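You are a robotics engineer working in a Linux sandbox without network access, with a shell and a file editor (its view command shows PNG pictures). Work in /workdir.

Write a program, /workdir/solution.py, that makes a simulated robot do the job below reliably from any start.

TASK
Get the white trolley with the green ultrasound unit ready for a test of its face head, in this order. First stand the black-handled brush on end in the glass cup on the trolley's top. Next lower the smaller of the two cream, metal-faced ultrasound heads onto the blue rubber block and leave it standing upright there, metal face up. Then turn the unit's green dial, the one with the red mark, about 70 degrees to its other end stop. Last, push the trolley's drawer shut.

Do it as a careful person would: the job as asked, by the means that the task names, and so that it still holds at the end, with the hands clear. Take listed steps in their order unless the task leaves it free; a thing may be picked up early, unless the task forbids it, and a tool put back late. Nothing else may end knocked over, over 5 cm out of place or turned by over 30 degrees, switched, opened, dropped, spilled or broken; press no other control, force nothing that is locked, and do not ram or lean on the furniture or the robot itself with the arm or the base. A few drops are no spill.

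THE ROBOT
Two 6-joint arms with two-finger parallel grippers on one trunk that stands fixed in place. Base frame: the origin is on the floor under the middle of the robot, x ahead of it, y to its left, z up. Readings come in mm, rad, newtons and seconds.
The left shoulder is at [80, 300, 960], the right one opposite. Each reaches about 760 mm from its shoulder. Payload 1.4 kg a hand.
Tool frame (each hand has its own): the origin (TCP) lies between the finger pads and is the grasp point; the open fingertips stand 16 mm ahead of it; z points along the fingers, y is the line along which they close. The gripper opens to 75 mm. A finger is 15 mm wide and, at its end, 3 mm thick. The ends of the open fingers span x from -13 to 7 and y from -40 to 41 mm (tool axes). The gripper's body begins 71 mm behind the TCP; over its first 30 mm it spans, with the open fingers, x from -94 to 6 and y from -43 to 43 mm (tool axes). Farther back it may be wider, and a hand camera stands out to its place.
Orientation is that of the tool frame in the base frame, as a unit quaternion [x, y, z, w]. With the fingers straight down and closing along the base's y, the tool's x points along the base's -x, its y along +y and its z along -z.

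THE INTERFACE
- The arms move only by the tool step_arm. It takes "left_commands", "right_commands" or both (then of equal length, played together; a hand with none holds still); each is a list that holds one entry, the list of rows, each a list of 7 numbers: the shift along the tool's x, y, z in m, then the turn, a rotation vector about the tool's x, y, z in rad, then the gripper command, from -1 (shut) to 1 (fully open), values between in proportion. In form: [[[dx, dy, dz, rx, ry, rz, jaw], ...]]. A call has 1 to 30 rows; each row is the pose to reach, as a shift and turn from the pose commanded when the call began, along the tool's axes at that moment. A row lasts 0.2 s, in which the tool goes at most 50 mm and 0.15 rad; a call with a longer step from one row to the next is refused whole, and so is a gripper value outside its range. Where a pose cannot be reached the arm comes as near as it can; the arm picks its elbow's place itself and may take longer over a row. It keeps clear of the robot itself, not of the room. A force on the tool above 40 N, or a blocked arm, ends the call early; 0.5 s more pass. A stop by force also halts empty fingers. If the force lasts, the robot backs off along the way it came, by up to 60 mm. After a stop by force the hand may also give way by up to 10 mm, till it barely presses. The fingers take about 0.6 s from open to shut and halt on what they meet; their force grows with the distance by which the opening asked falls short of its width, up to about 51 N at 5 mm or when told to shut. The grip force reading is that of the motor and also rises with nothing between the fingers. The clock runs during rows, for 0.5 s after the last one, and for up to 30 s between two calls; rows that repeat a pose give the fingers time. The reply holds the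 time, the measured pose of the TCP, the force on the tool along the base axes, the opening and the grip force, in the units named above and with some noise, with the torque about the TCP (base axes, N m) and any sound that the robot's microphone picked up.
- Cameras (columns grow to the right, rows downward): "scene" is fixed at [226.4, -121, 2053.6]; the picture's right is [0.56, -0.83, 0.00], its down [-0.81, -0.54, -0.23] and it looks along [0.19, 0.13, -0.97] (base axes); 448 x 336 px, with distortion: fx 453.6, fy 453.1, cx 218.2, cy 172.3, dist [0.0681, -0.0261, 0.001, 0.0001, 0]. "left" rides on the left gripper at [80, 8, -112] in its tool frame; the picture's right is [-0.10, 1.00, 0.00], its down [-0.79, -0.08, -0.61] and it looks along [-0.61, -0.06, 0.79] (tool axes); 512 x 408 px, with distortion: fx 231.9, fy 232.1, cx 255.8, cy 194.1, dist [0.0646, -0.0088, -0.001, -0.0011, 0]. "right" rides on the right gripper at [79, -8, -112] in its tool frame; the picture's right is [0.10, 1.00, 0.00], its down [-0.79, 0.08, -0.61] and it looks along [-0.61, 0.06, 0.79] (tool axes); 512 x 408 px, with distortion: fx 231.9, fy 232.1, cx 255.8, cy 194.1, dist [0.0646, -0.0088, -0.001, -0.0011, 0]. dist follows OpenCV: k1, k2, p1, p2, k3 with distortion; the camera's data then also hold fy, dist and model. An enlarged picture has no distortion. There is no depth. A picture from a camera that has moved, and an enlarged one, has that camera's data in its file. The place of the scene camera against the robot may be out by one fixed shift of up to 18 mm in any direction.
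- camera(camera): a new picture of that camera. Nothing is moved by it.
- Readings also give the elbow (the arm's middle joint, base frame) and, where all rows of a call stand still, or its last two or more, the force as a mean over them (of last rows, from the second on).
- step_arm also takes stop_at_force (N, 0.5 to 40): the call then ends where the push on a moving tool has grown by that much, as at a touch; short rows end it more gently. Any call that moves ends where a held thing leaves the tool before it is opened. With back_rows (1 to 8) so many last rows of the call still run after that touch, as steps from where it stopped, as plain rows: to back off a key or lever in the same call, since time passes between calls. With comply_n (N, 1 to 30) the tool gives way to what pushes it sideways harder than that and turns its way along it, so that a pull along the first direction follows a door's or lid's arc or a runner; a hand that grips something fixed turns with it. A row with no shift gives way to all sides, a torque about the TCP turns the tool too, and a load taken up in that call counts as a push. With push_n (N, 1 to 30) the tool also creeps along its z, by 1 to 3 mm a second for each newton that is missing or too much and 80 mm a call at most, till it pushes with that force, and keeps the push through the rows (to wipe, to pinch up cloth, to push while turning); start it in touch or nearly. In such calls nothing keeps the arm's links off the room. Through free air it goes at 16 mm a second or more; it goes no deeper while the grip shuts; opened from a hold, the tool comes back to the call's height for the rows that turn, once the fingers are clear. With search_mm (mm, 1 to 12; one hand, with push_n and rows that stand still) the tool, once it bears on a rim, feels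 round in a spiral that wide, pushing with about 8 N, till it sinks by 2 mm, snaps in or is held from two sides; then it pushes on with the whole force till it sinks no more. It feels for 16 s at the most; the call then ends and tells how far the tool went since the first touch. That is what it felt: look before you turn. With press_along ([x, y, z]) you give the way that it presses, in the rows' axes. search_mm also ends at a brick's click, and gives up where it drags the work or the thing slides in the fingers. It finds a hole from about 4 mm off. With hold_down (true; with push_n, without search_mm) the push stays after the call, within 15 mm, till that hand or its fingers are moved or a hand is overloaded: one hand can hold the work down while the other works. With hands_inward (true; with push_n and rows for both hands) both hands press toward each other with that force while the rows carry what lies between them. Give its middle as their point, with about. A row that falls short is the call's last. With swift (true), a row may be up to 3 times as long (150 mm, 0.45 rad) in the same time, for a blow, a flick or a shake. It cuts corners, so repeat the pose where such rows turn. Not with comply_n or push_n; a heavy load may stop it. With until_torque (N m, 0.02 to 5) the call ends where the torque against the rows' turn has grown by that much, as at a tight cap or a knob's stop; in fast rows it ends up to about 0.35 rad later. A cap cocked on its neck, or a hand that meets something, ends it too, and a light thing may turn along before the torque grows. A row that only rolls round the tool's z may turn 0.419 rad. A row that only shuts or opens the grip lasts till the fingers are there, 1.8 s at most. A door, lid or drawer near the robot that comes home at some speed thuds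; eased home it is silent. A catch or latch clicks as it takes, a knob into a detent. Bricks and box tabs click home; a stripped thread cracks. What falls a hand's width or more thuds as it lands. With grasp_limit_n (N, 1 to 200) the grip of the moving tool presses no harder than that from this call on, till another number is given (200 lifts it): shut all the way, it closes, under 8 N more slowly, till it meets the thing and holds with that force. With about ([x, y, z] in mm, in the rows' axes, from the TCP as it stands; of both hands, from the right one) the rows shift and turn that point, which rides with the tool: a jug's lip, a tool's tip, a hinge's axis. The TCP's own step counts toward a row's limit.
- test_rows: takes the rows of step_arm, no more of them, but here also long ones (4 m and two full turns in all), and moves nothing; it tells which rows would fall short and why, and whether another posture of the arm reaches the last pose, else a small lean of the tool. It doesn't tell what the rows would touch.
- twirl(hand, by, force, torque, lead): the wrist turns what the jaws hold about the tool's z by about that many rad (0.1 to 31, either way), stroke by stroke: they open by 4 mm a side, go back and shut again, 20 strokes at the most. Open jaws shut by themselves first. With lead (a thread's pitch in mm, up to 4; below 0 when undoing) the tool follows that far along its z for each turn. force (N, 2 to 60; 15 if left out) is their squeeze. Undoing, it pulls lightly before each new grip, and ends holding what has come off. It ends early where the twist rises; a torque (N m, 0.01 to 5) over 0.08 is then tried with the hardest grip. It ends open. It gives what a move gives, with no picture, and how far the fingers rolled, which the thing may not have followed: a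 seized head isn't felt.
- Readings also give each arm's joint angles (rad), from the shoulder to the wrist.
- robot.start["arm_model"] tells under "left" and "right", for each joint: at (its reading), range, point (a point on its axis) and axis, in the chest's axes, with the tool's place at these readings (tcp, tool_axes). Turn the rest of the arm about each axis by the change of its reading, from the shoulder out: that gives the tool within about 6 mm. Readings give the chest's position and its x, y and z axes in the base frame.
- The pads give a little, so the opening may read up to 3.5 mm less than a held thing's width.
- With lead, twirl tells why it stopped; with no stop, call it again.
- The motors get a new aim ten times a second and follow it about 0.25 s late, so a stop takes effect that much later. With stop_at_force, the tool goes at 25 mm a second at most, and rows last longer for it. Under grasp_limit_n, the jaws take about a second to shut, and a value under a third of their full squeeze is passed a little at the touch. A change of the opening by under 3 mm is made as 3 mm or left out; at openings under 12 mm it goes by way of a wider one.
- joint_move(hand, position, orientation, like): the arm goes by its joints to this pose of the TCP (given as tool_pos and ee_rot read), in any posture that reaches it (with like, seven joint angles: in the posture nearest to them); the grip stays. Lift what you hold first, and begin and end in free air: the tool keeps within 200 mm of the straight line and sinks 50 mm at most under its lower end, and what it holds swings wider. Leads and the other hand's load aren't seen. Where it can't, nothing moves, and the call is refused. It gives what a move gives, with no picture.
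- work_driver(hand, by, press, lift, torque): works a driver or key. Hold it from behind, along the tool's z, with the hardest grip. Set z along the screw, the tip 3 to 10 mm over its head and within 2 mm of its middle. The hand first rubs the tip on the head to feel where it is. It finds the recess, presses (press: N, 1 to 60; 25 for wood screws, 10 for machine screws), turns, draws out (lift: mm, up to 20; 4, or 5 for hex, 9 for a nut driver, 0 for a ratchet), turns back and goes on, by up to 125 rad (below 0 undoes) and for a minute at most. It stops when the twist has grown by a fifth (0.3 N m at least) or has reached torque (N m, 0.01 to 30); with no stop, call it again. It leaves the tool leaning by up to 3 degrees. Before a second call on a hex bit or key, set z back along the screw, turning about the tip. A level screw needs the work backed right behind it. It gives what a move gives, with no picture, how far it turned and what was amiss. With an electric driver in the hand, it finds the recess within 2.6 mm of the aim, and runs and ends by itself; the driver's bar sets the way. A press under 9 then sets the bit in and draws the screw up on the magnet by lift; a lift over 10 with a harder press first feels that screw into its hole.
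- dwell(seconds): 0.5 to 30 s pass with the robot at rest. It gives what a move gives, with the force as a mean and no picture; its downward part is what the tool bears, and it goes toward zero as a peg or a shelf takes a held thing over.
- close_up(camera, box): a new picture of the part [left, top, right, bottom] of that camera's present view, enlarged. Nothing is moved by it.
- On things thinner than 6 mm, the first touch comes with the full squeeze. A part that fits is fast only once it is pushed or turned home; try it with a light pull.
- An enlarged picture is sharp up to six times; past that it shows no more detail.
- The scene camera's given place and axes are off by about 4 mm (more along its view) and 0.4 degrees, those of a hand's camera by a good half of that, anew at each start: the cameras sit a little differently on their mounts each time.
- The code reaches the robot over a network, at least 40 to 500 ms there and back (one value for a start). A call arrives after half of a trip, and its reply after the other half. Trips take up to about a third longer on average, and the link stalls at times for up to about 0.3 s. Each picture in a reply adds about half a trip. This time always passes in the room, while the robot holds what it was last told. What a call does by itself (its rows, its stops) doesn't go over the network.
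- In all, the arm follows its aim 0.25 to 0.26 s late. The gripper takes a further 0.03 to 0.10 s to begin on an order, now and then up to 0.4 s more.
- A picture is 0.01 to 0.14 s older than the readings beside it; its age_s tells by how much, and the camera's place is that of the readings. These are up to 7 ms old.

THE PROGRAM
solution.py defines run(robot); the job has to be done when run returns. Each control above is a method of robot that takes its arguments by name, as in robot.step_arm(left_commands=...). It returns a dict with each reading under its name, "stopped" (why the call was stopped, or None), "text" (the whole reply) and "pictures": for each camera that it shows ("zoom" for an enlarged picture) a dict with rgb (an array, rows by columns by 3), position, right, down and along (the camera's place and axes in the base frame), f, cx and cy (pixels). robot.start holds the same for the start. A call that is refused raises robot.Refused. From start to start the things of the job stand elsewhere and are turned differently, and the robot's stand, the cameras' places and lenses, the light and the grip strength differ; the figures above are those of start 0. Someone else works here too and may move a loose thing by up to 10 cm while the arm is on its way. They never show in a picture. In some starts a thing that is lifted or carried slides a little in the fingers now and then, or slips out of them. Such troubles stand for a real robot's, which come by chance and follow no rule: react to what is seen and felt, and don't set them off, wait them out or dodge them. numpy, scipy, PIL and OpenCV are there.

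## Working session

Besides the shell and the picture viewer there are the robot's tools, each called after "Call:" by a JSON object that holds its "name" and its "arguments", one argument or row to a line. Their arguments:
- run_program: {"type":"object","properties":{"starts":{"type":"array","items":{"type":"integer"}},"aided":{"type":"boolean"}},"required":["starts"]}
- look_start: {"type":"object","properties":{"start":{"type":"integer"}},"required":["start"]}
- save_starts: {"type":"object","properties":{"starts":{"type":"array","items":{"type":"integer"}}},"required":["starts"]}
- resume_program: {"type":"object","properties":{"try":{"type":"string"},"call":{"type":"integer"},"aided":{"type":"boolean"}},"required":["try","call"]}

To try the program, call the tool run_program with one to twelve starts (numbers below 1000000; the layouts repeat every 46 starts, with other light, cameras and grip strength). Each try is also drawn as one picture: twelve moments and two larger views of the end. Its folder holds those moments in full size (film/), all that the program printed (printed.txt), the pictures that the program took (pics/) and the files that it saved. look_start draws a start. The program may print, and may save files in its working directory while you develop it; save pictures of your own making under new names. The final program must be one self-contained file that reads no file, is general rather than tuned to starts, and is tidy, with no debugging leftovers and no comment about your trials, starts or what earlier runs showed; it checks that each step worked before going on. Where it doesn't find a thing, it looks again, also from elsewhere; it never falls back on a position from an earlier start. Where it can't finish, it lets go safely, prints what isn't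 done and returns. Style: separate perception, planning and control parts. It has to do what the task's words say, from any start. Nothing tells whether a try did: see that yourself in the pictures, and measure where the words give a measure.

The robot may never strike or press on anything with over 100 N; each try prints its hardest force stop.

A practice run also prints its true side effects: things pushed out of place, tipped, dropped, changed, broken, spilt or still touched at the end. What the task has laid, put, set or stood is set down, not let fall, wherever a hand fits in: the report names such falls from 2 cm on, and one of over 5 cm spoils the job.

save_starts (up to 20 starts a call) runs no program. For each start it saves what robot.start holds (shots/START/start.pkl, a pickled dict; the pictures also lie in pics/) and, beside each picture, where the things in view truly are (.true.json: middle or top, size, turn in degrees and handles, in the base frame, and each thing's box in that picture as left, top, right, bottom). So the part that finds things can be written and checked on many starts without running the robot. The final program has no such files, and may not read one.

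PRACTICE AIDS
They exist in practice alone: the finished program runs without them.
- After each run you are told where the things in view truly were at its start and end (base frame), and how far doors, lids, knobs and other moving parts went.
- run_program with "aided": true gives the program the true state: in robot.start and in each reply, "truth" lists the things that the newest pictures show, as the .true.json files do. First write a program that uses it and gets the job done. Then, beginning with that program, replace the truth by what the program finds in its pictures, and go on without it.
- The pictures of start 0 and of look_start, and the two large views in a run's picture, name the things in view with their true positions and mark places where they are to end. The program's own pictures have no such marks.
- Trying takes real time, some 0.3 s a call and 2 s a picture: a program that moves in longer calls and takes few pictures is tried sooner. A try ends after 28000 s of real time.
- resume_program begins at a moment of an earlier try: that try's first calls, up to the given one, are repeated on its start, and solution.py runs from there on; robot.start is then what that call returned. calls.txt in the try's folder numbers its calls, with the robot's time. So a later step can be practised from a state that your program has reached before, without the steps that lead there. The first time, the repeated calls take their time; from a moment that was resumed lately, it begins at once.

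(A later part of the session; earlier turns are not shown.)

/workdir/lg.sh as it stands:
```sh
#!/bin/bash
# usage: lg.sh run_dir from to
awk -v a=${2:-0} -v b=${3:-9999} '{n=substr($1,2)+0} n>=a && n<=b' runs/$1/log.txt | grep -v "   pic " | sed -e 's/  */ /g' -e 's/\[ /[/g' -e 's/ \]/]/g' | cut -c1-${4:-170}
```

Call:
{"name": "run_program", "arguments": {
  "starts": [47,52,54,56,58,60,64,66],
  "aided": true
}}

```text
start 47: the program ran to its end; ended at 162 s after 67 calls; force stops 0; side effects: none; picture: runs/018_start47/film.png
truly, at the start (base frame, mm): mask brush middle [605.0, -142.0, 770.0], turned -58.0 degrees; stick cup middle [477.0, 251.0, 810.0], turned -135.0 degrees; face ultrasound head middle [378.0, 81.0, 834.0], turned -135.0 degrees; test block middle [410.0, 170.0, 783.0], turned -135.0 degrees; ultrasound unit head dial middle [660.0, -146.0, 853.0], turned to 0.0 degrees (shut 0.0, open 70.0); white trolley drawer middle [505.0, -61.0, 671.0], slid to 100.0 (shut 0.0, open 270.0); lip wands box middle [548.0, 315.0, 796.0], turned -45.0 degrees; ultrasound unit power button middle [479.0, 48.0, 857.0], slid to -0.0 (shut 0.0, open 2.0); eye shield middle [426.0, 103.0, 654.0], turned -49.0 degrees; ultrasound unit start button middle [578.0, -51.0, 857.0], slid to -0.0 (shut 0.0, open 2.0); ultrasound unit cord middle [687.0, 326.0, 763.0]; body ultrasound head middle [598.0, 194.0, 1106.0], turned -135.0 degrees; gel pad sachet middle [556.0, -120.0, 651.0], turned -42.0 degrees; eye shield middle [379.0, 53.0, 654.0], turned -41.0 degrees; gel pad sachet middle [624.0, -188.0, 651.0], turned -42.0 degrees; gel pad sachet middle [489.0, -53.0, 651.0], turned -46.0 degrees
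truly, at the end (base frame, mm): mask brush middle [494.0, 262.0, 850.0], turned 46.0 degrees; stick cup middle [478.0, 251.0, 810.0], turned -135.0 degrees; face ultrasound head middle [378.0, 81.0, 834.0], turned -135.0 degrees; test block middle [410.0, 170.0, 783.0], turned -135.0 degrees; ultrasound unit head dial middle [660.0, -146.0, 853.0], turned to 0.0 degrees (shut 0.0, open 70.0); white trolley drawer middle [505.0, -61.0, 671.0], slid to 100.0 (shut 0.0, open 270.0); lip wands box middle [548.0, 315.0, 796.0], turned -45.0 degrees; body ultrasound head middle [598.0, 194.0, 1106.0], turned -135.0 degrees
truly, parts that move: ultrasound unit head dial turns from 0 (shut) to 70 (open) degrees: 0 at the start, 0 to 0 on the way, 0 at the end; white trolley drawer slides from 0 (shut) to 270 (open) mm: 100 at the start, 100 to 100 on the way, 100 at the end; ultrasound unit power button slides from 0 (shut) to 2 (open) mm: -0 at the start, -0 to -0 on the way, -0 at the end; ultrasound unit start button slides from 0 (shut) to 2 (open) mm: -0 at the start, -0 to -0 on the way, -0 at the end
Setback: the brush is not where it was
Stopped: the head is out of reach. Not done: set the face head on the block; turn the dial; shut the drawer
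calls 67 pics 35 359s

start 52: the program ran to its end; ended at 360 s after 154 calls; force stops 0; side effects: none; picture: runs/018_start52/film.png
truly, at the start (base frame, mm): mask brush middle [468.0, -11.0, 770.0], turned 127.0 degrees; stick cup middle [477.0, 251.0, 810.0], turned -135.0 degrees; face ultrasound head middle [378.0, 81.0, 834.0], turned -135.0 degrees; test block middle [410.0, 170.0, 783.0], turned -135.0 degrees; ultrasound unit head dial middle [660.0, -146.0, 853.0], turned to 0.0 degrees (shut 0.0, open 70.0); white trolley drawer middle [505.0, -61.0, 671.0], slid to 100.0 (shut 0.0, open 270.0); lip wands box middle [548.0, 315.0, 796.0], turned -45.0 degrees; ultrasound unit power button middle [479.0, 48.0, 857.0], slid to -0.0 (shut 0.0, open 2.0); eye shield middle [426.0, 103.0, 654.0], turned -49.0 degrees; ultrasound unit start button middle [578.0, -51.0, 857.0], slid to -0.0 (shut 0.0, open 2.0); ultrasound unit cord middle [687.0, 326.0, 763.0]; body ultrasound head middle [598.0, 194.0, 1106.0], turned -135.0 degrees; gel pad sachet middle [556.0, -120.0, 651.0], turned -42.0 degrees; eye shield middle [379.0, 53.0, 654.0], turned -41.0 degrees; gel pad sachet middle [624.0, -188.0, 651.0], turned -42.0 degrees; gel pad sachet middle [489.0, -53.0, 651.0], turned -46.0 degrees
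truly, at the end (base frame, mm): mask brush middle [463.0, 264.0, 848.0], turned 140.0 degrees; stick cup middle [477.0, 251.0, 810.0], turned -135.0 degrees; face ultrasound head middle [413.0, 168.0, 870.0], turned -157.0 degrees; test block middle [410.0, 170.0, 783.0], turned -135.0 degrees; ultrasound unit head dial middle [660.0, -146.0, 853.0], turned to 70.0 degrees (shut 0.0, open 70.0); white trolley drawer middle [576.0, 10.0, 671.0], slid to -0.0 (shut 0.0, open 270.0); lip wands box middle [548.0, 315.0, 796.0], turned -45.0 degrees; body ultrasound head middle [598.0, 194.0, 1106.0], turned -135.0 degrees
truly, parts that move: ultrasound unit head dial turns from 0 (shut) to 70 (open) degrees: 0 at the start, 0 to 70 on the way, 70 at the end; white trolley drawer slides from 0 (shut) to 270 (open) mm: 100 at the start, -0 to 100 on the way, -0 at the end; ultrasound unit power button slides from 0 (shut) to 2 (open) mm: -0 at the start, -0 to -0 on the way, -0 at the end; ultrasound unit start button slides from 0 (shut) to 2 (open) mm: -0 at the start, -0 to -0 on the way, -0 at the end
The job is done.
calls 154 pics 74 687s

start 54: the program ran to its end; ended at 292 s after 125 calls; force stops 0; side effects: none; picture: runs/018_start54/film.png
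truly, at the start (base frame, mm): mask brush middle [546.0, -157.0, 770.0], turned -45.0 degrees; stick cup middle [495.0, 167.0, 810.0], turned -83.0 degrees; face ultrasound head middle [378.0, 11.0, 834.0], turned -135.0 degrees; test block middle [410.0, 99.0, 783.0], turned -135.0 degrees; ultrasound unit head dial middle [660.0, -217.0, 853.0], turned to 0.0 degrees (shut 0.0, open 70.0); white trolley drawer middle [505.0, -131.0, 671.0], slid to 100.0 (shut 0.0, open 270.0); lip wands box middle [548.0, 244.0, 796.0], turned -45.0 degrees; ultrasound unit start button middle [578.0, -122.0, 857.0], slid to -0.0 (shut 0.0, open 2.0); ultrasound unit power button middle [479.0, -23.0, 857.0], slid to -0.0 (shut 0.0, open 2.0); gel pad sachet middle [556.0, -191.0, 651.0], turned -42.0 degrees; gel pad sachet middle [489.0, -124.0, 651.0], turned -46.0 degrees; ultrasound unit cord middle [687.0, 255.0, 763.0]; gel pad sachet middle [624.0, -259.0, 651.0], turned -42.0 degrees; eye shield middle [426.0, 32.0, 654.0], turned -49.0 degrees; body ultrasound head middle [598.0, 124.0, 1106.0], turned -135.0 degrees; eye shield middle [379.0, -18.0, 654.0], turned -41.0 degrees
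truly, at the end (base frame, mm): mask brush middle [507.0, 182.0, 850.0], turned 40.0 degrees; stick cup middle [495.0, 167.0, 810.0], turned -83.0 degrees; face ultrasound head middle [411.0, 100.0, 870.0], turned -149.0 degrees; test block middle [410.0, 99.0, 783.0], turned -135.0 degrees; ultrasound unit head dial middle [660.0, -217.0, 853.0], turned to 70.0 degrees (shut 0.0, open 70.0); white trolley drawer middle [576.0, -61.0, 671.0], slid to -0.0 (shut 0.0, open 270.0); lip wands box middle [548.0, 244.0, 796.0], turned -45.0 degrees; body ultrasound head middle [598.0, 124.0, 1106.0], turned -135.0 degrees
truly, parts that move: ultrasound unit head dial turns from 0 (shut) to 70 (open) degrees: 0 at the start, 0 to 70 on the way, 70 at the end; white trolley drawer slides from 0 (shut) to 270 (open) mm: 100 at the start, -0 to 100 on the way, -0 at the end; ultrasound unit start button slides from 0 (shut) to 2 (open) mm: -0 at the start, -0 to -0 on the way, -0 at the end; ultrasound unit power button slides from 0 (shut) to 2 (open) mm: -0 at the start, -0 to -0 on the way, -0 at the end
The job is done.
calls 125 pics 61 570s

start 56: the program ran to its end; ended at 339 s after 153 calls; force stops 0; side effects: none; picture: runs/018_start56/film.png
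truly, at the start (base frame, mm): mask brush middle [492.0, 6.0, 770.0], turned 135.0 degrees; stick cup middle [477.0, 251.0, 810.0], turned -135.0 degrees; face ultrasound head middle [378.0, 81.0, 834.0], turned -135.0 degrees; test block middle [410.0, 170.0, 783.0], turned -135.0 degrees; ultrasound unit head dial middle [660.0, -146.0, 853.0], turned to 0.0 degrees (shut 0.0, open 70.0); white trolley drawer middle [505.0, -61.0, 671.0], slid to 100.0 (shut 0.0, open 270.0); lip wands box middle [548.0, 315.0, 796.0], turned -45.0 degrees; ultrasound unit power button middle [479.0, 48.0, 857.0], slid to -0.0 (shut 0.0, open 2.0); eye shield middle [426.0, 103.0, 654.0], turned -49.0 degrees; ultrasound unit start button middle [578.0, -51.0, 857.0], slid to -0.0 (shut 0.0, open 2.0); body ultrasound head middle [598.0, 194.0, 1106.0], turned -135.0 degrees; gel pad sachet middle [556.0, -120.0, 651.0], turned -42.0 degrees; eye shield middle [379.0, 53.0, 654.0], turned -41.0 degrees; gel pad sachet middle [624.0, -188.0, 651.0], turned -42.0 degrees; gel pad sachet middle [489.0, -53.0, 651.0], turned -46.0 degrees; ultrasound unit middle [672.0, 42.0, 979.0], turned -45.0 degrees
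truly, at the end (base frame, mm): mask brush middle [491.0, 264.0, 850.0], turned 40.0 degrees; stick cup middle [478.0, 251.0, 810.0], turned -135.0 degrees; face ultrasound head middle [404.0, 171.0, 870.0], turned -150.0 degrees; test block middle [410.0, 170.0, 783.0], turned -135.0 degrees; ultrasound unit head dial middle [660.0, -146.0, 853.0], turned to 70.0 degrees (shut 0.0, open 70.0); white trolley drawer middle [576.0, 10.0, 671.0], slid to -0.0 (shut 0.0, open 270.0); lip wands box middle [548.0, 315.0, 796.0], turned -45.0 degrees; body ultrasound head middle [598.0, 194.0, 1106.0], turned -135.0 degrees; ultrasound unit power button middle [479.0, 48.0, 857.0], slid to -0.0 (shut 0.0, open 2.0)
truly, parts that move: ultrasound unit head dial turns from 0 (shut) to 70 (open) degrees: 0 at the start, 0 to 70 on the way, 70 at the end; white trolley drawer slides from 0 (shut) to 270 (open) mm: 100 at the start, -0 to 100 on the way, -0 at the end; ultrasound unit power button slides from 0 (shut) to 2 (open) mm: -0 at the start, -0 to -0 on the way, -0 at the end; ultrasound unit start button slides from 0 (shut) to 2 (open) mm: -0 at the start, -0 to -0 on the way, -0 at the end
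The job is done.
calls 153 pics 72 658s

start 58: the program ran to its end; ended at 2440 s after 1471 calls; force stops 0; side effects: none; picture: runs/018_start58/film.png
truly, at the start (base frame, mm): mask brush middle [523.0, -26.0, 770.0], turned -46.0 degrees; stick cup middle [477.0, 251.0, 810.0], turned -135.0 degrees; face ultrasound head middle [378.0, 81.0, 834.0], turned -135.0 degrees; test block middle [410.0, 170.0, 783.0], turned -135.0 degrees; ultrasound unit head dial middle [660.0, -146.0, 853.0], turned to 0.0 degrees (shut 0.0, open 70.0); white trolley drawer middle [505.0, -61.0, 671.0], slid to 100.0 (shut 0.0, open 270.0); lip wands box middle [548.0, 315.0, 796.0], turned -45.0 degrees; ultrasound unit power button middle [479.0, 48.0, 857.0], slid to -0.0 (shut 0.0, open 2.0); eye shield middle [426.0, 103.0, 654.0], turned -49.0 degrees; ultrasound unit start button middle [578.0, -51.0, 857.0], slid to -0.0 (shut 0.0, open 2.0); ultrasound unit cord middle [687.0, 326.0, 763.0]; body ultrasound head middle [598.0, 194.0, 1106.0], turned -135.0 degrees; gel pad sachet middle [556.0, -120.0, 651.0], turned -42.0 degrees; eye shield middle [379.0, 53.0, 654.0], turned -41.0 degrees; gel pad sachet middle [624.0, -188.0, 651.0], turned -42.0 degrees; gel pad sachet middle [489.0, -53.0, 651.0], turned -46.0 degrees
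truly, at the end (base frame, mm): mask brush middle [494.0, 260.0, 849.0], turned 33.0 degrees; stick cup middle [478.0, 251.0, 810.0], turned -135.0 degrees; face ultrasound head middle [409.0, 170.0, 870.0], turned -151.0 degrees; test block middle [410.0, 170.0, 783.0], turned -135.0 degrees; ultrasound unit head dial middle [660.0, -146.0, 853.0], turned to 70.0 degrees (shut 0.0, open 70.0); white trolley drawer middle [505.0, -61.0, 671.0], slid to 100.0 (shut 0.0, open 270.0); lip wands box middle [548.0, 315.0, 796.0], turned -45.0 degrees; body ultrasound head middle [598.0, 194.0, 1106.0], turned -135.0 degrees
truly, parts that move: ultrasound unit head dial turns from 0 (shut) to 70 (open) degrees: 0 at the start, 0 to 70 on the way, 70 at the end; white trolley drawer slides from 0 (shut) to 270 (open) mm: 100 at the start, 100 to 100 on the way, 100 at the end; ultrasound unit power button slides from 0 (shut) to 2 (open) mm: -0 at the start, -0 to -0 on the way, -0 at the end; ultrasound unit start button slides from 0 (shut) to 2 (open) mm: -0 at the start, -0 to -0 on the way, -0 at the end
Setback: the right arm was stopped: stopped in row 11 (right hand): the held thing left the tool; the commanded pose is now the measured one
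Setback: the dial is not at its other stop
Setback: the dial is not at its other stop
Setback: the dial is not at its other stop
Setback: the dial is not at its other stop
Setback: the dial is not at its other stop
Setback: the dial is not at its other stop
Setback: the dial is not at its other stop
Setback: the dial is not at its other stop
Setback: the dial is not at its other stop
Setback: the dial is not at its other stop
Stopped: no attempt worked. Not done: turn the dial; shut the drawer
calls 1471 pics 583 3898s

start 60: the program ran to its end; ended at 273 s after 121 calls; force stops 0; side effects: none; picture: runs/018_start60/film.png
truly, at the start (base frame, mm): mask brush middle [596.0, -138.0, 770.0], turned 134.0 degrees; stick cup middle [489.0, 236.0, 810.0], turned -41.0 degrees; face ultrasound head middle [378.0, 81.0, 834.0], turned -135.0 degrees; test block middle [410.0, 170.0, 783.0], turned -135.0 degrees; ultrasound unit head dial middle [660.0, -146.0, 853.0], turned to 0.0 degrees (shut 0.0, open 70.0); white trolley drawer middle [505.0, -61.0, 671.0], slid to 100.0 (shut 0.0, open 270.0); lip wands box middle [548.0, 315.0, 796.0], turned -45.0 degrees; ultrasound unit power button middle [479.0, 48.0, 857.0], slid to -0.0 (shut 0.0, open 2.0); eye shield middle [426.0, 103.0, 654.0], turned -49.0 degrees; ultrasound unit start button middle [578.0, -51.0, 857.0], slid to -0.0 (shut 0.0, open 2.0); ultrasound unit cord middle [687.0, 326.0, 763.0]; body ultrasound head middle [598.0, 194.0, 1106.0], turned -135.0 degrees; gel pad sachet middle [556.0, -120.0, 651.0], turned -42.0 degrees; eye shield middle [379.0, 53.0, 654.0], turned -41.0 degrees; gel pad sachet middle [624.0, -188.0, 651.0], turned -42.0 degrees; gel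 pad sachet middle [489.0, -53.0, 651.0], turned -46.0 degrees
truly, at the end (base frame, mm): mask brush middle [509.0, 247.0, 853.0], turned 33.0 degrees; stick cup middle [490.0, 236.0, 810.0], turned -40.0 degrees; face ultrasound head middle [410.0, 168.0, 870.0], turned -151.0 degrees; test block middle [410.0, 170.0, 783.0], turned -135.0 degrees; ultrasound unit head dial middle [660.0, -146.0, 853.0], turned to 70.0 degrees (shut 0.0, open 70.0); white trolley drawer middle [576.0, 10.0, 671.0], slid to -0.0 (shut 0.0, open 270.0); lip wands box middle [548.0, 315.0, 796.0], turned -45.0 degrees; body ultrasound head middle [598.0, 194.0, 1106.0], turned -135.0 degrees
truly, parts that move: ultrasound unit head dial turns from 0 (shut) to 70 (open) degrees: 0 at the start, 0 to 70 on the way, 70 at the end; white trolley drawer slides from 0 (shut) to 270 (open) mm: 100 at the start, -0 to 100 on the way, -0 at the end; ultrasound unit power button slides from 0 (shut) to 2 (open) mm: -0 at the start, -0 to -0 on the way, -0 at the end; ultrasound unit start button slides from 0 (shut) to 2 (open) mm: -0 at the start, -0 to -0 on the way, -0 at the end
The job is done.
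calls 121 pics 61 544s

start 64: the program ran to its end; ended at 327 s after 140 calls; force stops 0; side effects: none; picture: runs/018_start64/film.png
truly, at the start (base frame, mm): mask brush middle [580.0, -98.0, 770.0], turned 127.0 degrees; stick cup middle [548.0, 180.0, 810.0], turned -135.0 degrees; face ultrasound head middle [449.0, 11.0, 834.0], turned -135.0 degrees; test block middle [481.0, 99.0, 783.0], turned -135.0 degrees; ultrasound unit head dial middle [731.0, -217.0, 853.0], turned to 0.0 degrees (shut 0.0, open 70.0); white trolley drawer middle [576.0, -131.0, 671.0], slid to 100.0 (shut 0.0, open 270.0); lip wands box middle [619.0, 244.0, 796.0], turned -45.0 degrees; ultrasound unit power button middle [550.0, -23.0, 857.0], slid to -0.0 (shut 0.0, open 2.0); gel pad sachet middle [560.0, -124.0, 651.0], turned -46.0 degrees; gel pad sachet middle [627.0, -191.0, 651.0], turned -42.0 degrees; eye shield middle [497.0, 32.0, 654.0], turned -49.0 degrees; eye shield middle [450.0, -18.0, 654.0], turned -41.0 degrees; ultrasound unit cord middle [758.0, 255.0, 763.0]; gel pad sachet middle [695.0, -259.0, 651.0], turned -42.0 degrees; body ultrasound head middle [668.0, 124.0, 1106.0], turned -135.0 degrees; ultrasound unit middle [742.0, -28.0, 979.0], turned -45.0 degrees
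truly, at the end (base frame, mm): mask brush middle [547.0, 201.0, 853.0], turned 78.0 degrees; stick cup middle [548.0, 181.0, 810.0], turned -135.0 degrees; face ultrasound head middle [482.0, 99.0, 870.0], turned -135.0 degrees; test block middle [481.0, 99.0, 783.0], turned -135.0 degrees; ultrasound unit head dial middle [731.0, -217.0, 853.0], turned to 70.0 degrees (shut 0.0, open 70.0); white trolley drawer middle [646.0, -61.0, 671.0], slid to -0.0 (shut 0.0, open 270.0); lip wands box middle [619.0, 244.0, 796.0], turned -45.0 degrees
truly, parts that move: ultrasound unit head dial turns from 0 (shut) to 70 (open) degrees: 0 at the start, 0 to 70 on the way, 70 at the end; white trolley drawer slides from 0 (shut) to 270 (open) mm: 100 at the start, -0 to 100 on the way, -0 at the end; ultrasound unit power button slides from 0 (shut) to 2 (open) mm: -0 at the start, -0 to -0 on the way, -0 at the end; ultrasound unit start button slides from 0 (shut) to 2 (open) mm: -0 at the start, -0 to -0 on the way, -0 at the end
The job is done.
calls 140 pics 62 615s

start 66: the program ran to its end; ended at 291 s after 125 calls; force stops 0; side effects: none; picture: runs/018_start66/film.png
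truly, at the start (base frame, mm): mask brush middle [586.0, -198.0, 770.0], turned 147.0 degrees; stick cup middle [477.0, 180.0, 810.0], turned -135.0 degrees; face ultrasound head middle [426.0, -23.0, 834.0], turned 128.0 degrees; test block middle [410.0, 99.0, 783.0], turned -135.0 degrees; ultrasound unit head dial middle [660.0, -217.0, 853.0], turned to 0.0 degrees (shut 0.0, open 70.0); white trolley drawer middle [505.0, -131.0, 671.0], slid to 100.0 (shut 0.0, open 270.0); lip wands box middle [548.0, 244.0, 796.0], turned -45.0 degrees; ultrasound unit start button middle [578.0, -122.0, 857.0], slid to -0.0 (shut 0.0, open 2.0); ultrasound unit power button middle [479.0, -23.0, 857.0], slid to -0.0 (shut 0.0, open 2.0); gel pad sachet middle [556.0, -191.0, 651.0], turned -42.0 degrees; gel pad sachet middle [489.0, -124.0, 651.0], turned -46.0 degrees; ultrasound unit cord middle [687.0, 255.0, 763.0]; gel pad sachet middle [624.0, -259.0, 651.0], turned -42.0 degrees; body ultrasound head middle [598.0, 124.0, 1106.0], turned -135.0 degrees; eye shield middle [426.0, 32.0, 654.0], turned -49.0 degrees; eye shield middle [379.0, -18.0, 654.0], turned -41.0 degrees
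truly, at the end (base frame, mm): mask brush middle [471.0, 199.0, 852.0], turned 113.0 degrees; stick cup middle [477.0, 180.0, 810.0], turned -135.0 degrees; face ultrasound head middle [412.0, 102.0, 870.0], turned 98.0 degrees; test block middle [410.0, 99.0, 783.0], turned -135.0 degrees; ultrasound unit head dial middle [660.0, -217.0, 853.0], turned to 69.7 degrees (shut 0.0, open 70.0); white trolley drawer middle [576.0, -61.0, 671.0], slid to -0.0 (shut 0.0, open 270.0); lip wands box middle [548.0, 244.0, 796.0], turned -45.0 degrees
truly, parts that move: ultrasound unit head dial turns from 0 (shut) to 70 (open) degrees: 0 at the start, 0 to 70 on the way, 69.7 at the end; white trolley drawer slides from 0 (shut) to 270 (open) mm: 100 at the start, -0 to 100 on the way, -0 at the end; ultrasound unit start button slides from 0 (shut) to 2 (open) mm: -0 at the start, -0 to -0 on the way, -0 at the end; ultrasound unit power button slides from 0 (shut) to 2 (open) mm: -0 at the start, -0 to -0 on the way, -0 at the end
The job is done.
calls 125 pics 63 563s
```

```bash
cd /workdir; ./lg.sh 018_start47 18 200 170 | grep -v "align\|plan_view\|settle" | head -70; echo ======; ./lg.sh 018_start58 0 2000 170 | grep  "dial\|REPLY\|PRINT" | head -50
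```

```text
[18] travel right at [-199.2 -99.4 1085.3] miss [-0.1 -1.3 -2.6] [-0.4 0. -0.2] w74.9 F[3.2 2.5 3.4] dq [0. 0.1 0.6 0.1 0.1 0.2] 7.2s
[19] find_head Match(v[-189.81, 11.23] z765 s[99 99 131] f[97 76 66] e9795) 2.7s
[20] travel right at [108.7 -131.2 924.7] miss [0.5 -1.1 -0.3] [-0.1 -0.1 -0.1] w74.9 F[-6. 1.5 1.] dq [0.1 -0.1 0.2 0. -0.1 0.1] 7.6s
[21] find_head Match(v[-189.86, 10.95] z765 s[99 99 130] f[98 77 66] e11568) 8.3s
[21] find_head Match(v[-189.87, 10.99] z765 s[99 99 130] f[98 77 65] e11569) 7.4s
[21] find_block Match(v[-230.73, 94.16, -0.01] z765 s[77] f[96] e6533) 5.9s
[21] find_cup Match(v[-238.51, 202.53] z765 s[99 82] f[89 98] e4135) 4.4s
[21] find_lying_brush Match(v[167.61, 4.52, 6.05] z770 s[99 99 99 78] f[96 83 97 83] e11617) 20.1s
[24] find_drawer Match(v[103.19] z708 s[99 99] f[48 98] e103) 
[25] travel right at [-32.6 -251.2 877.9] miss [-0.5 -1.6 -0.3] [-0.4 -0. -0.2] w74.9 F[2.8 -0.2 1.7] dq [0.2 0.2 0. -0.4 0.4 -0.3] 4.1s
[28] find_drawer Match(v[101.58] z708 s[99 99] f[88 99] e824) 
[31] find_lying_brush Match(v[167.56, 4.39, 6.05] z770 s[99 99 99 75] f[98 84 91 81] e1747) 4.2s
[32] grip (28.0,) right at [-31.1 -250.1 879.7] w28.1 F[2.3 1. 1.8] 4.7s
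[33] travel right at [166.4 -17.6 854.2] miss [-0.3 -0.1 2.2] [0.2 -0.3 0.] w28.1 F[-9.3 0. -0.8] dq [-0. -0.6 -0.7 -0.4 -0.1 -0.] 6.8s
[34] find_lying_brush Match(v[166.97, 4.46, 6.06] z770 s[78 95 0 61] f[97 93 0 82] e3379) 
[35] TRUE mask brush ((190, 26, 770), -13, 0)
[35] line right at [163.2 -5.8 801.5] miss [-0.9 -0.3 0.] [0.1 0.1 0.] w28.1 F[-1.9 -0.7 0.6] 4.0s
[36] find_lying_brush Match(v[229.7, 16.13, 6.04] z770 s[57 43 73 43] f[92 67 88 81] e1959) 
[36] PRINT Setback: the brush is not where it was
[39] find_lying_brush Match(v[229.52, 15.6, 6.04] z770 s[64 41 75 43] f[92 55 87 79] e2288) 2.6s
[40] travel right at [147.4 -91.3 1033.5] miss [0.3 -0.1 -5.5] [-0.9 0.7 -0.1] w28.1 F[5.7 -0.1 0.5] dq [-0. -0.9 -0.4 0.6 -0.3 0.1] 5.9s
[44] find_lying_brush Match(v[224.58, 17.18, 6.05] z770 s[99 99 99 80] f[96 86 98 81] e3160) 2.0s
[44] plan_brush_shift Move(c8.7 right Plan(c3.5 clr10 p[205.8 16.4 783.7] z[32.7 26.3 -90.8]) Plan(c2.2 clr28 p[81.9 3. 783.7] z[25.9 33. -90.8])) 8.6s
[45] grip (28.0,) right at [147.6 -91.3 1033.9] w28.1 F[5.8 -0.6 1.4] 10.1s
[46] travel right at [200. 3. 855.2] miss [0.7 1.7 4.] [0.2 -0.5 -0.] w28.1 F[-12.4 -0.7 -0.3] dq [0.1 -0.2 0.5 -0.2 0.3 -0.1] 4.0s
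[47] find_lying_brush Match(v[229.85, 18.5, 6.05] z770 s[88 63 4 60] f[94 85 99 80] e3115) 
[48] line right at [206.9 13.2 803.3] miss [-0.3 -0.4 2.9] [0. -0.3 0.] w28.1 F[-8.5 -0.6 0.3] 3.5s
[49] find_lying_brush Match(v[231.23, 17.53, 6.05] z770 s[87 99 99 64] f[93 94 5 79] e3247) 
[50] line right at [211.4 18.7 789.9] miss [2. 2.2 9.] [0.6 -0.7 -0.2] w28.1 F[-1.6 -0.6 2.3] 3.8s
[51] grip (15,) right at [211.9 19. 788.1] w15.1 F[-7.3 -0.1 1.1] 2.2s
[52] line right at [211.8 19.9 786.5] miss [2.4 3.5 16.7] [1.5 -0.4 0.] w15.1 F[3.9 -0.8 5.1] 2.9s
[53] TRUE mask brush ((190, 26, 772), -13, 28)
[53] grip (0, 35) right at [212.8 21.5 787.8] w8.3 F[-0.7 -0.5 4.4] 2.7s
[54] TRUE mask brush ((181, 4, 828), -13, 25)
[54] line right at [203.3 -0.9 842.8] miss [-2.6 -2.6 -8.4] [-0.8 0.9 0.2] w8.3 F[-0.4 -0.3 -3.] 6.1s
[54] pinch_brush bd0 Plan(c4.1 clr13 p[202.8 16.1 782.9] z[9.6 41.2 -90.6]) 38.3s
[55] TRUE mask brush ((-115, -54, 952), 88, 35)
[56] TRUE mask brush ((-240, 232, 978), 91, 72)
[56] travel right at [-239.3 225.9 995.2] miss [0.5 0.1 4.8] [0.4 0. -0.1] w8.3 F[-6.2 -8.8 -2.1] dq [0. -0.3 0.2 -0.1 0.1 -0.] 29.4s
[58] find_held Match(v[-6.93, -0.66, 1.16, -0.03] z895 s[70 5 99 40] f[89 0 68 81] e1123) 4.6s
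[58] find_cup Match(v[-236.5, 203.76] z765 s[70 40] f[82 94] e684) 
[59] TRUE mask brush ((-235, 211, 858), 91, 70)
[59] line right at [-238.3 206.7 877.2] miss [0.2 -0.5 2.6] [-0. -0.1 -0.1] w8.3 F[-0.6 -0.2 2.3] 13.9s
[60] TRUE mask brush ((-236, 221, 850), 91, 64)
[60] TRUE stick cup ((-240, 202, 810), -90, 0)
[60] grip (28.0,) right at [-238.3 206.7 877.3] w28.3 F[-0.3 -1. 1.8] 2.3s
[64] find_standing_brush Match(v[0.06, -18.55, 0.0, 0.48] z774 s[99 99 99 68] f[38 78 87 70] e4247) 5.4s
[66] find_head Match(v[-251.05, 254.61] z765 s[76 99 112] f[58 46 55] e641) 
[66] plan_head None 
[66] PRINT Stopped: the head is out of reach. Not done: set the face head on the block; turn the dial; shut the drawer
[67] travel right at [90.9 -403.1 1039.7] miss [-0.5 0.1 0.3] [-0. -0.1 0.1] w28.3 F[1.3 0.8 -0.5] dq [-0.1 0.2 -0.1 -0. -0. 0.1] 12.4s
[67] PRINT calls 67 pics 35 359s
======
[0] TRUE ultrasound unit head dial 0.0
[40] REPLY stopped in row 11 (right hand): the held thing left the tool; the commanded pose is now the measured one None []
[40] PRINT Setback: the right arm was stopped: stopped in row 11 (right hand): the held thing left the tool; the commanded pose is now the measured one
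[127] find_dial Match(v[-0.08, -0.26, -0.25] z853 s[99 99] f[96 74] e183) 
[127] plan_dial None 
[127] plan_dial Plan(c0.2 clr6 p[169. -8.5 853.1] z[0. 100. 0.]) 
[136] REPLY None click []
[136] TRUE ultrasound unit head dial 70.0
[143] find_dial Match(v[1.84, 1.06, 0.61] z854 s[99 99] f[93 95] e326) 
[143] plan_dial Plan(c9.1 clr7 p[133.3 -2.3 864.3] z[61.4 76.6 -18.9]) 
[143] plan_dial Plan(c0.2 clr6 p[169. -8.5 852.9] z[-0. 100. 0.]) 
[153] TRUE ultrasound unit head dial 69.9
[157] find_dial Match(v[1.47, 1.36, 0.63] z854 s[99 99] f[93 95] e325) 
[157] plan_dial Plan(c9.0 clr7 p[133.2 -2.3 864.1] z[61.5 76.6 -18.5]) 
[157] plan_dial Plan(c0.2 clr6 p[169. -8.5 852.7] z[-0. 100. 0.]) 
[164] TRUE ultrasound unit head dial 69.8
[165] TRUE ultrasound unit head dial 70.0
[167] TRUE ultrasound unit head dial 69.9
[171] find_dial Match(v[1.42, 1.47, 0.58] z854 s[99 99] f[94 95] e326) 
[171] plan_dial Plan(c9.3 clr7 p[133.5 -2.3 865.] z[61.1 76.6 -20.]) 
[171] plan_dial Plan(c0.2 clr6 p[169. -8.5 852.8] z[-0. 100. 0.]) 
[178] TRUE ultrasound unit head dial 69.7
[179] TRUE ultrasound unit head dial 70.0
[185] find_dial Match(v[1.16, 1.38, 0.6] z854 s[99 99] f[94 95] e327) 
[185] plan_dial Plan(c9.1 clr7 p[133.3 -2.3 864.5] z[61.3 76.6 -19.3]) 
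[185] plan_dial Plan(c0.2 clr6 p[169.1 -8.5 852.6] z[-0. 100. 0.]) 
[192] TRUE ultrasound unit head dial 69.9
[193] TRUE ultrasound unit head dial 70.0
[199] find_dial Match(v[1.11, 1.45, 0.58] z854 s[99 99] f[94 95] e328) 
[199] plan_dial Plan(c9.2 clr7 p[133.4 -2.3 864.9] z[61.1 76.6 -19.9]) 
[199] plan_dial Plan(c0.2 clr6 p[169.1 -8.5 852.6] z[-0. 100. 0.]) 
[206] TRUE ultrasound unit head dial 69.9
[207] TRUE ultrasound unit head dial 70.0
[209] TRUE ultrasound unit head dial 69.8
[213] find_dial Match(v[1.21, 1.4, 0.58] z854 s[99 99] f[94 95] e327) 
[213] plan_dial Plan(c9.2 clr7 p[133.4 -2.3 864.9] z[61.1 76.6 -19.8]) 
[213] plan_dial Plan(c0.2 clr6 p[169.1 -8.5 852.6] z[-0. 100. 0.]) 
[221] TRUE ultrasound unit head dial 70.0
[227] find_dial Match(v[1.32, 1.52, 0.57] z855 s[99 99] f[94 95] e327) 
[227] plan_dial Plan(c9.3 clr7 p[133.5 -2.3 865.1] z[61. 76.6 -20.2]) 
[227] plan_dial Plan(c0.2 clr6 p[169. -8.5 852.8] z[-0. 100. 0.]) 
[236] TRUE ultrasound unit head dial 69.9
[237] TRUE ultrasound unit head dial 70.0
[243] find_dial Match(v[1.37, 1.24, 0.57] z854 s[99 99] f[94 95] e326) 
[243] plan_dial Plan(c9.3 clr7 p[133.5 -2.3 865.] z[61. 76.6 -20.1]) 
[243] plan_dial Plan(c0.2 clr6 p[169. -8.5 852.8] z[-0. 100. 0.]) 
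[250] TRUE ultrasound unit head dial 69.7
[251] TRUE ultrasound unit head dial 70.0
[253] TRUE ultrasound unit head dial 69.9
[257] find_dial Match(v[1.19, 1.35, 0.59] z854 s[99 99] f[94 95] e326) 
```

```bash
cd /workdir && for d in runs/01[3-8]_*; do awk -v d=$(basename $d) '/TRUE ultrasound unit head dial/{t=$NF} /find_dial/{n++; if(n<=6) print d, $1, "true", t, $0}' $d/log.txt | sed -e 's/\[[0-9]*\] find_dial Match//' -e 's/  */ /g' | cut -c1-110; done | awk '{k=$1" "$4; c[k]++; if(c[k]<=4) print}'
```

```text
013_start13 [80] true 0.0 (v[-0.69, -1.6, 0.69] p[169.3 40.5 851.4] z[ 0. -100. 0.] s[99 99] f[99 43]) 
013_start13 [87] true 0.0 (v[-0.21, -0.29, -0.69] p[169.8 40.5 852.7] z[ 0. -100. 0.] s[99 99] f[99 99]) 
013_start13 [99] true 69.8 (v[1.55, 1.25, 0.6] p[171.5 40.5 854.3] z[ 0. -100. 0.] s[99 99] f[93 99]) 
013_start13 [113] true 69.6 (v[1.32, 1.91, 0.71] p[171.3 40.5 854.9] z[ 0. -100. 0.] s[99 99] f[89 99]) 
013_start13 [127] true 69.8 (v[1.72, 1.37, 0.61] p[171.7 40.5 854.4] z[ 0. -100. 0.] s[99 99] f[95 95]) 
013_start31 [94] true 0.0 (v[0.65, 0.38, -0.41] p[170.6 40.5 853.4] z[ 0. -100. 0.] s[99 99] f[97 88]) 
013_start31 [113] true 70.0 (v[-0.52, 1.49, 0.73] p[169.5 40.5 854.5] z[ 0. -100. 0.] s[99 99] f[95 96]) 
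013_start4 [93] true 0.0 (v[2.36, -4.46, -0.71] p[172.4 40.5 848.5] z[ 0. -100. 0.] s[99 99] f[99 97]) 
013_start4 [111] true 69.9 (v[2.46, 1.17, 0.62] p[172.5 40.5 854.2] z[ 0. -100. 0.] s[99 99] f[97 94]) 
014_start16 [119] true 0.0 (v[0.14, -1.79, -0.78] z851 s[99 99] f[97 99] e124) 
014_start16 [134] true 41.7 (v[0.73, 0.45, -0.0] z853 s[99 99] f[95 99] e281) 
014_start16 [149] true 69.6 (v[0.67, 0.42, 0.61] z853 s[99 99] f[93 98] e273) 
014_start42 [95] true 0.0 (v[-1.57, 0.88, -1.51] z854 s[99 99] f[98 36] e70) 
014_start42 [102] true 0.0 (v[-0.71, -0.17, -0.7] z853 s[99 99] f[99 99] e291) 
014_start42 [116] true 70.0 (v[0.5, 1.31, 0.6] z854 s[99 99] f[95 96] e303) 
014_start7 [81] true 0.0 (v[0.07, -3.72, -0.74] z849 s[99 99] f[99 94] e59) 
014_start7 [97] true 70.0 (v[1.23, 0.72, 0.63] z854 s[99 99] f[97 95] e347) 
015_start0 [172] true 0.0 (v[0.81, -10.2, -0.75] z843 s[99 99] f[98 93] e31) 
015_start0 [188] true 70.0 (v[5.05, -5.7, 0.6] z847 s[99 99] f[96 98] e319) 
015_start2 [164] true 0.0 (v[5.72, -2.14, -1.13] z851 s[99 99] f[87 28] e59) 
015_start2 [171] true 0.0 (v[-0.12, 0.55, -0.84] z854 s[99 99] f[97 95] e326) 
015_start2 [184] true 70.0 (v[1.82, 1.2, 0.55] z854 s[99 99] f[98 96] e341) 
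017_start19 [159] true 0.0 (v[0.42, 0.13, -0.16] z853 s[99 99] f[99 58] e147) 
017_start19 [167] true 0.0 (v[23.55, 10.42, -0.23] z863 s[99 99] f[90 67] e209) 
017_start19 [174] true 0.0 (v[1.35, 1.43, 1.74] z854 s[99 99] f[99 59] e236) 
017_start19 [179] true 0.0 (v[0.13, -0.35, -0.76] z853 s[99 99] f[99 99] e28) 
017_start19 [192] true 0.2 (v[8.11, -3.76, 0.44] z849 s[99 99] f[97 66] e314) 
017_start19 [197] true 0.2 (v[1.77, -0.08, -0.22] z853 s[99 99] f[99 75] e264) 
018_start52 [121] true 0.0 (v[0.93, -0.08, -0.44] z853 s[99 99] f[98 86] e286) 
018_start52 [137] true 70.0 (v[1.18, 1.1, 0.73] z854 s[99 99] f[98 95] e351) 
018_start54 [88] true 0.0 (v[-0.14, -8.43, -0.73] z845 s[99 99] f[99 97] e56) 
018_start54 [95] true 0.0 (v[-1.3, -0.84, -0.61] z852 s[99 99] f[97 93] e264) 
018_start54 [109] true 70.0 (v[1.75, 0.69, 0.59] z854 s[99 99] f[94 95] e329) 
018_start56 [115] true 0.0 (v[0.27, -0.14, 0.11] z853 s[99 99] f[99 56] e169) 
018_start56 [122] true 0.0 (v[0.63, -0.45, -0.64] z853 s[99 99] f[98 94] e300) 
018_start56 [136] true 70.0 (v[2.41, 0.82, 0.76] z854 s[99 99] f[96 96] e340) 
018_start58 [127] true 0.0 (v[-0.08, -0.26, -0.25] z853 s[99 99] f[96 74] e183) 
018_start58 [143] true 70.0 (v[1.84, 1.06, 0.61] z854 s[99 99] f[93 95] e326) 
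018_start58 [157] true 69.9 (v[1.47, 1.36, 0.63] z854 s[99 99] f[93 95] e325) 
018_start58 [171] true 69.9 (v[1.42, 1.47, 0.58] z854 s[99 99] f[94 95] e326) 
018_start58 [185] true 70.0 (v[1.16, 1.38, 0.6] z854 s[99 99] f[94 95] e327) 
018_start58 [199] true 70.0 (v[1.11, 1.45, 0.58] z854 s[99 99] f[94 95] e328) 
018_start60 [85] true 0.0 (v[1.03, -2.77, -1.14] z850 s[99 99] f[95 68] e91) 
018_start60 [92] true 0.0 (v[-0.5, 0.1, -0.74] z853 s[99 99] f[99 99] e250) 
018_start60 [105] true 70.0 (v[1.37, 0.76, 0.62] z854 s[99 99] f[97 97] e324) 
018_start64 [108] true 0.0 (v[0.79, -0.76, -0.4] z852 s[99 99] f[91 94] e267) 
018_start64 [124] true 70.0 (v[2.81, 0.1, 0.57] z853 s[99 99] f[93 99] e318) 
018_start66 [86] true 0.0 (v[-0.87, -0.2, 0.86] z853 s[99 99] f[99 43] e158) 
018_start66 [93] true 0.0 (v[-0.77, -0.25, -0.55] z853 s[99 99] f[99 94] e299) 
018_start66 [107] true 69.7 (v[1.16, 0.71, 0.61] z854 s[99 99] f[96 96] e335) 
```

```bash
cd /workdir && cat > t23.py <<'E'
import re,glob,sys,numpy as np
N={'find_head':'face ultrasound head','find_block':'test block','find_cup':'stick cup','find_lying_brush':'mask brush'}
R={k:[] for k in N}
for f in sorted(glob.glob('runs/0*/log.txt')):
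    if int(f[5:8])<int(sys.argv[1]): continue
    T={}
    for l in open(f):
        m=re.match(r'\[(\d+)\]\s+TRUE (.*?) \(\((.*?)\), (-?\d+), (.*)\)',l)
        if m: T[m[2]]=(np.array(eval(m[3]),float),float(m[4]))
        m=re.match(r'\[(\d+)\] (\w+) Match\(v\[(.*?)\] z(\d+) s\[(.*?)\] f\[(.*?)\] e(-?\d+)',l)
        if m and m[2] in N and N[m[2]] in T:
            v=np.array(eval(m[3])); p,yaw=T[N[m[2]]]
            if 'brush' in m[2]: v=v[:2]-40.5*np.array([np.cos(v[2]),np.sin(v[2])])
            R[m[2]].append((np.hypot(*(v[:2]-p[:2])),f[5:-8],m[1],np.array(m[5].split(),int),np.array(m[6].split(),int),int(m[7])))
for k,r in R.items():
    good=[x for x in r if x[0]<9]; F=np.array([x[4] for x in good]); S=np.array([x[3] for x in good])
    print(k,len(good),'fit pct0/2/10',*np.percentile(F,[0,2,10],axis=0).round(),'shown',*np.percentile(S,[0,2,10],axis=0).round())
    for x in r:
        if x[0]>=9: print('   %.0f'%x[0],*x[1:])
E
python t23.py 14
```

```text
find_head 174 fit pct0/2/10 [90. 56. 54.] [92. 63. 55.] [94. 70. 58.] shown [68. 75. 66.] [93. 99. 98.] [ 99.  99. 107.]
   238 014_start16 51 [31 99 90] [29  0 65] 817
   15 014_start42 67 [ 99  99 100] [93 50 60] 864
   12 016_start3 103 [85 37 55] [95 85 64] 735
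   343 016_start3 124 [36 15 41] [83  0 57] 664
   149 016_start3 128 [96 90 82] [74 97 39] 251
   247 016_start3 134 [93 53 86] [66  0 58] 573
   362 016_start3 140 [75  0 41] [62  0 75] 722
   213 016_start3 146 [ 99  99 118] [34 28 59] 956
   239 016_start3 149 [54 99 97] [36  0 73] 877
   17 017_start19 124 [ 99  99 121] [91 74 54] 2137
   251 018_start47 66 [ 76  99 112] [58 46 55] 641
   243 018_start64 75 [ 75  99 113] [62 61 53] 471
find_block 54 fit pct0/2/10 [73.] [74.] [80.] shown [40.] [44.] [52.]
find_cup 36 fit pct0/2/10 [62. 87.] [62. 88.] [74. 90.] shown [26.  8.] [31. 23.] [60. 36.]
   18 014_start42 47 [56 76] [77 99] 1132
   18 014_start42 49 [56 77] [76 99] 1122
   17 014_start42 53 [70 80] [73 99] 1428
   13 014_start42 59 [99 99] [73 89] 1052
   199 015_start2 98 [12 79] [ 0 99] 248
   200 015_start2 100 [ 0 58] [ 0 99] 302
   12 015_start2 103 [67 74] [87 99] 1650
   339 015_start2 108 [ 3 54] [ 0 99] 221
   199 015_start2 110 [ 1 62] [ 0 99] 310
   299 015_start2 119 [ 3 51] [ 0 99] 293
   321 015_start2 121 [ 0 46] [ 0 99] 226
   231 016_start3 84 [21 83] [ 0 99] 234
   70 016_start3 86 [40 67] [ 0 99] 324
   11 016_start3 90 [78 47] [90 99] 1589
   27 017_start24 51 [83 32] [60 98] 533
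   51 017_start24 54 [92 48] [55 90] 404
   53 017_start24 57 [92 46] [51 91] 405
   19 017_start24 61 [99 29] [88 91] 2345
   207 017_start24 67 [34 78] [ 0 99] 542
   36 018_start52 70 [92 47] [65 99] 783
   13 018_start54 44 [68 67] [79 80] 144
   13 018_start54 47 [66 62] [77 81] 131
find_lying_brush 124 fit pct0/2/10 [74. 39.  0. 71.] [75. 51.  0. 73.] [87. 66. 22. 76.] shown [55. 41.  0. 18.] [60. 64.  0. 27.] [72. 99. 74. 42.]
   263 015_start0 73 [99 99 99 80] [73  0 10 44] 623
   85 016_start19 73 [78 99 99 45] [13  0  0 55] 342
   70 016_start19 96 [98 99 99 47] [12  0  0 55] 353
   83 016_start19 118 [74 99 99 44] [12  0  0 55] 333
   18 017_start19 36 [80 99 99 35] [99 65 80 74] 1498
   15 017_start19 40 [83 99 99 41] [93 42 73 73] 1388
   23 017_start19 61 [67 65  0 34] [68 32 55 47] 503
   28 017_start19 69 [71  0  0 40] [68  0  0 41] 620
   19 017_start19 72 [99 99 99 79] [67 79 19 44] 420
   21 017_start19 88 [98 99 99 38] [99 64 83 74] 1628
   22 017_start19 92 [98 99 99 44] [93 54 68 70] 1476
   12 017_start19 104 [99 99 99 45] [99 42 84 76] 1882
   10 018_start56 35 [99 99  0 67] [92 96  0 76] 4557
   10 018_start56 48 [99 99 99 74] [97 88 85 79] 4235
   375 018_start58 71 [99 99 28 66] [11 55 25 68] 651
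```

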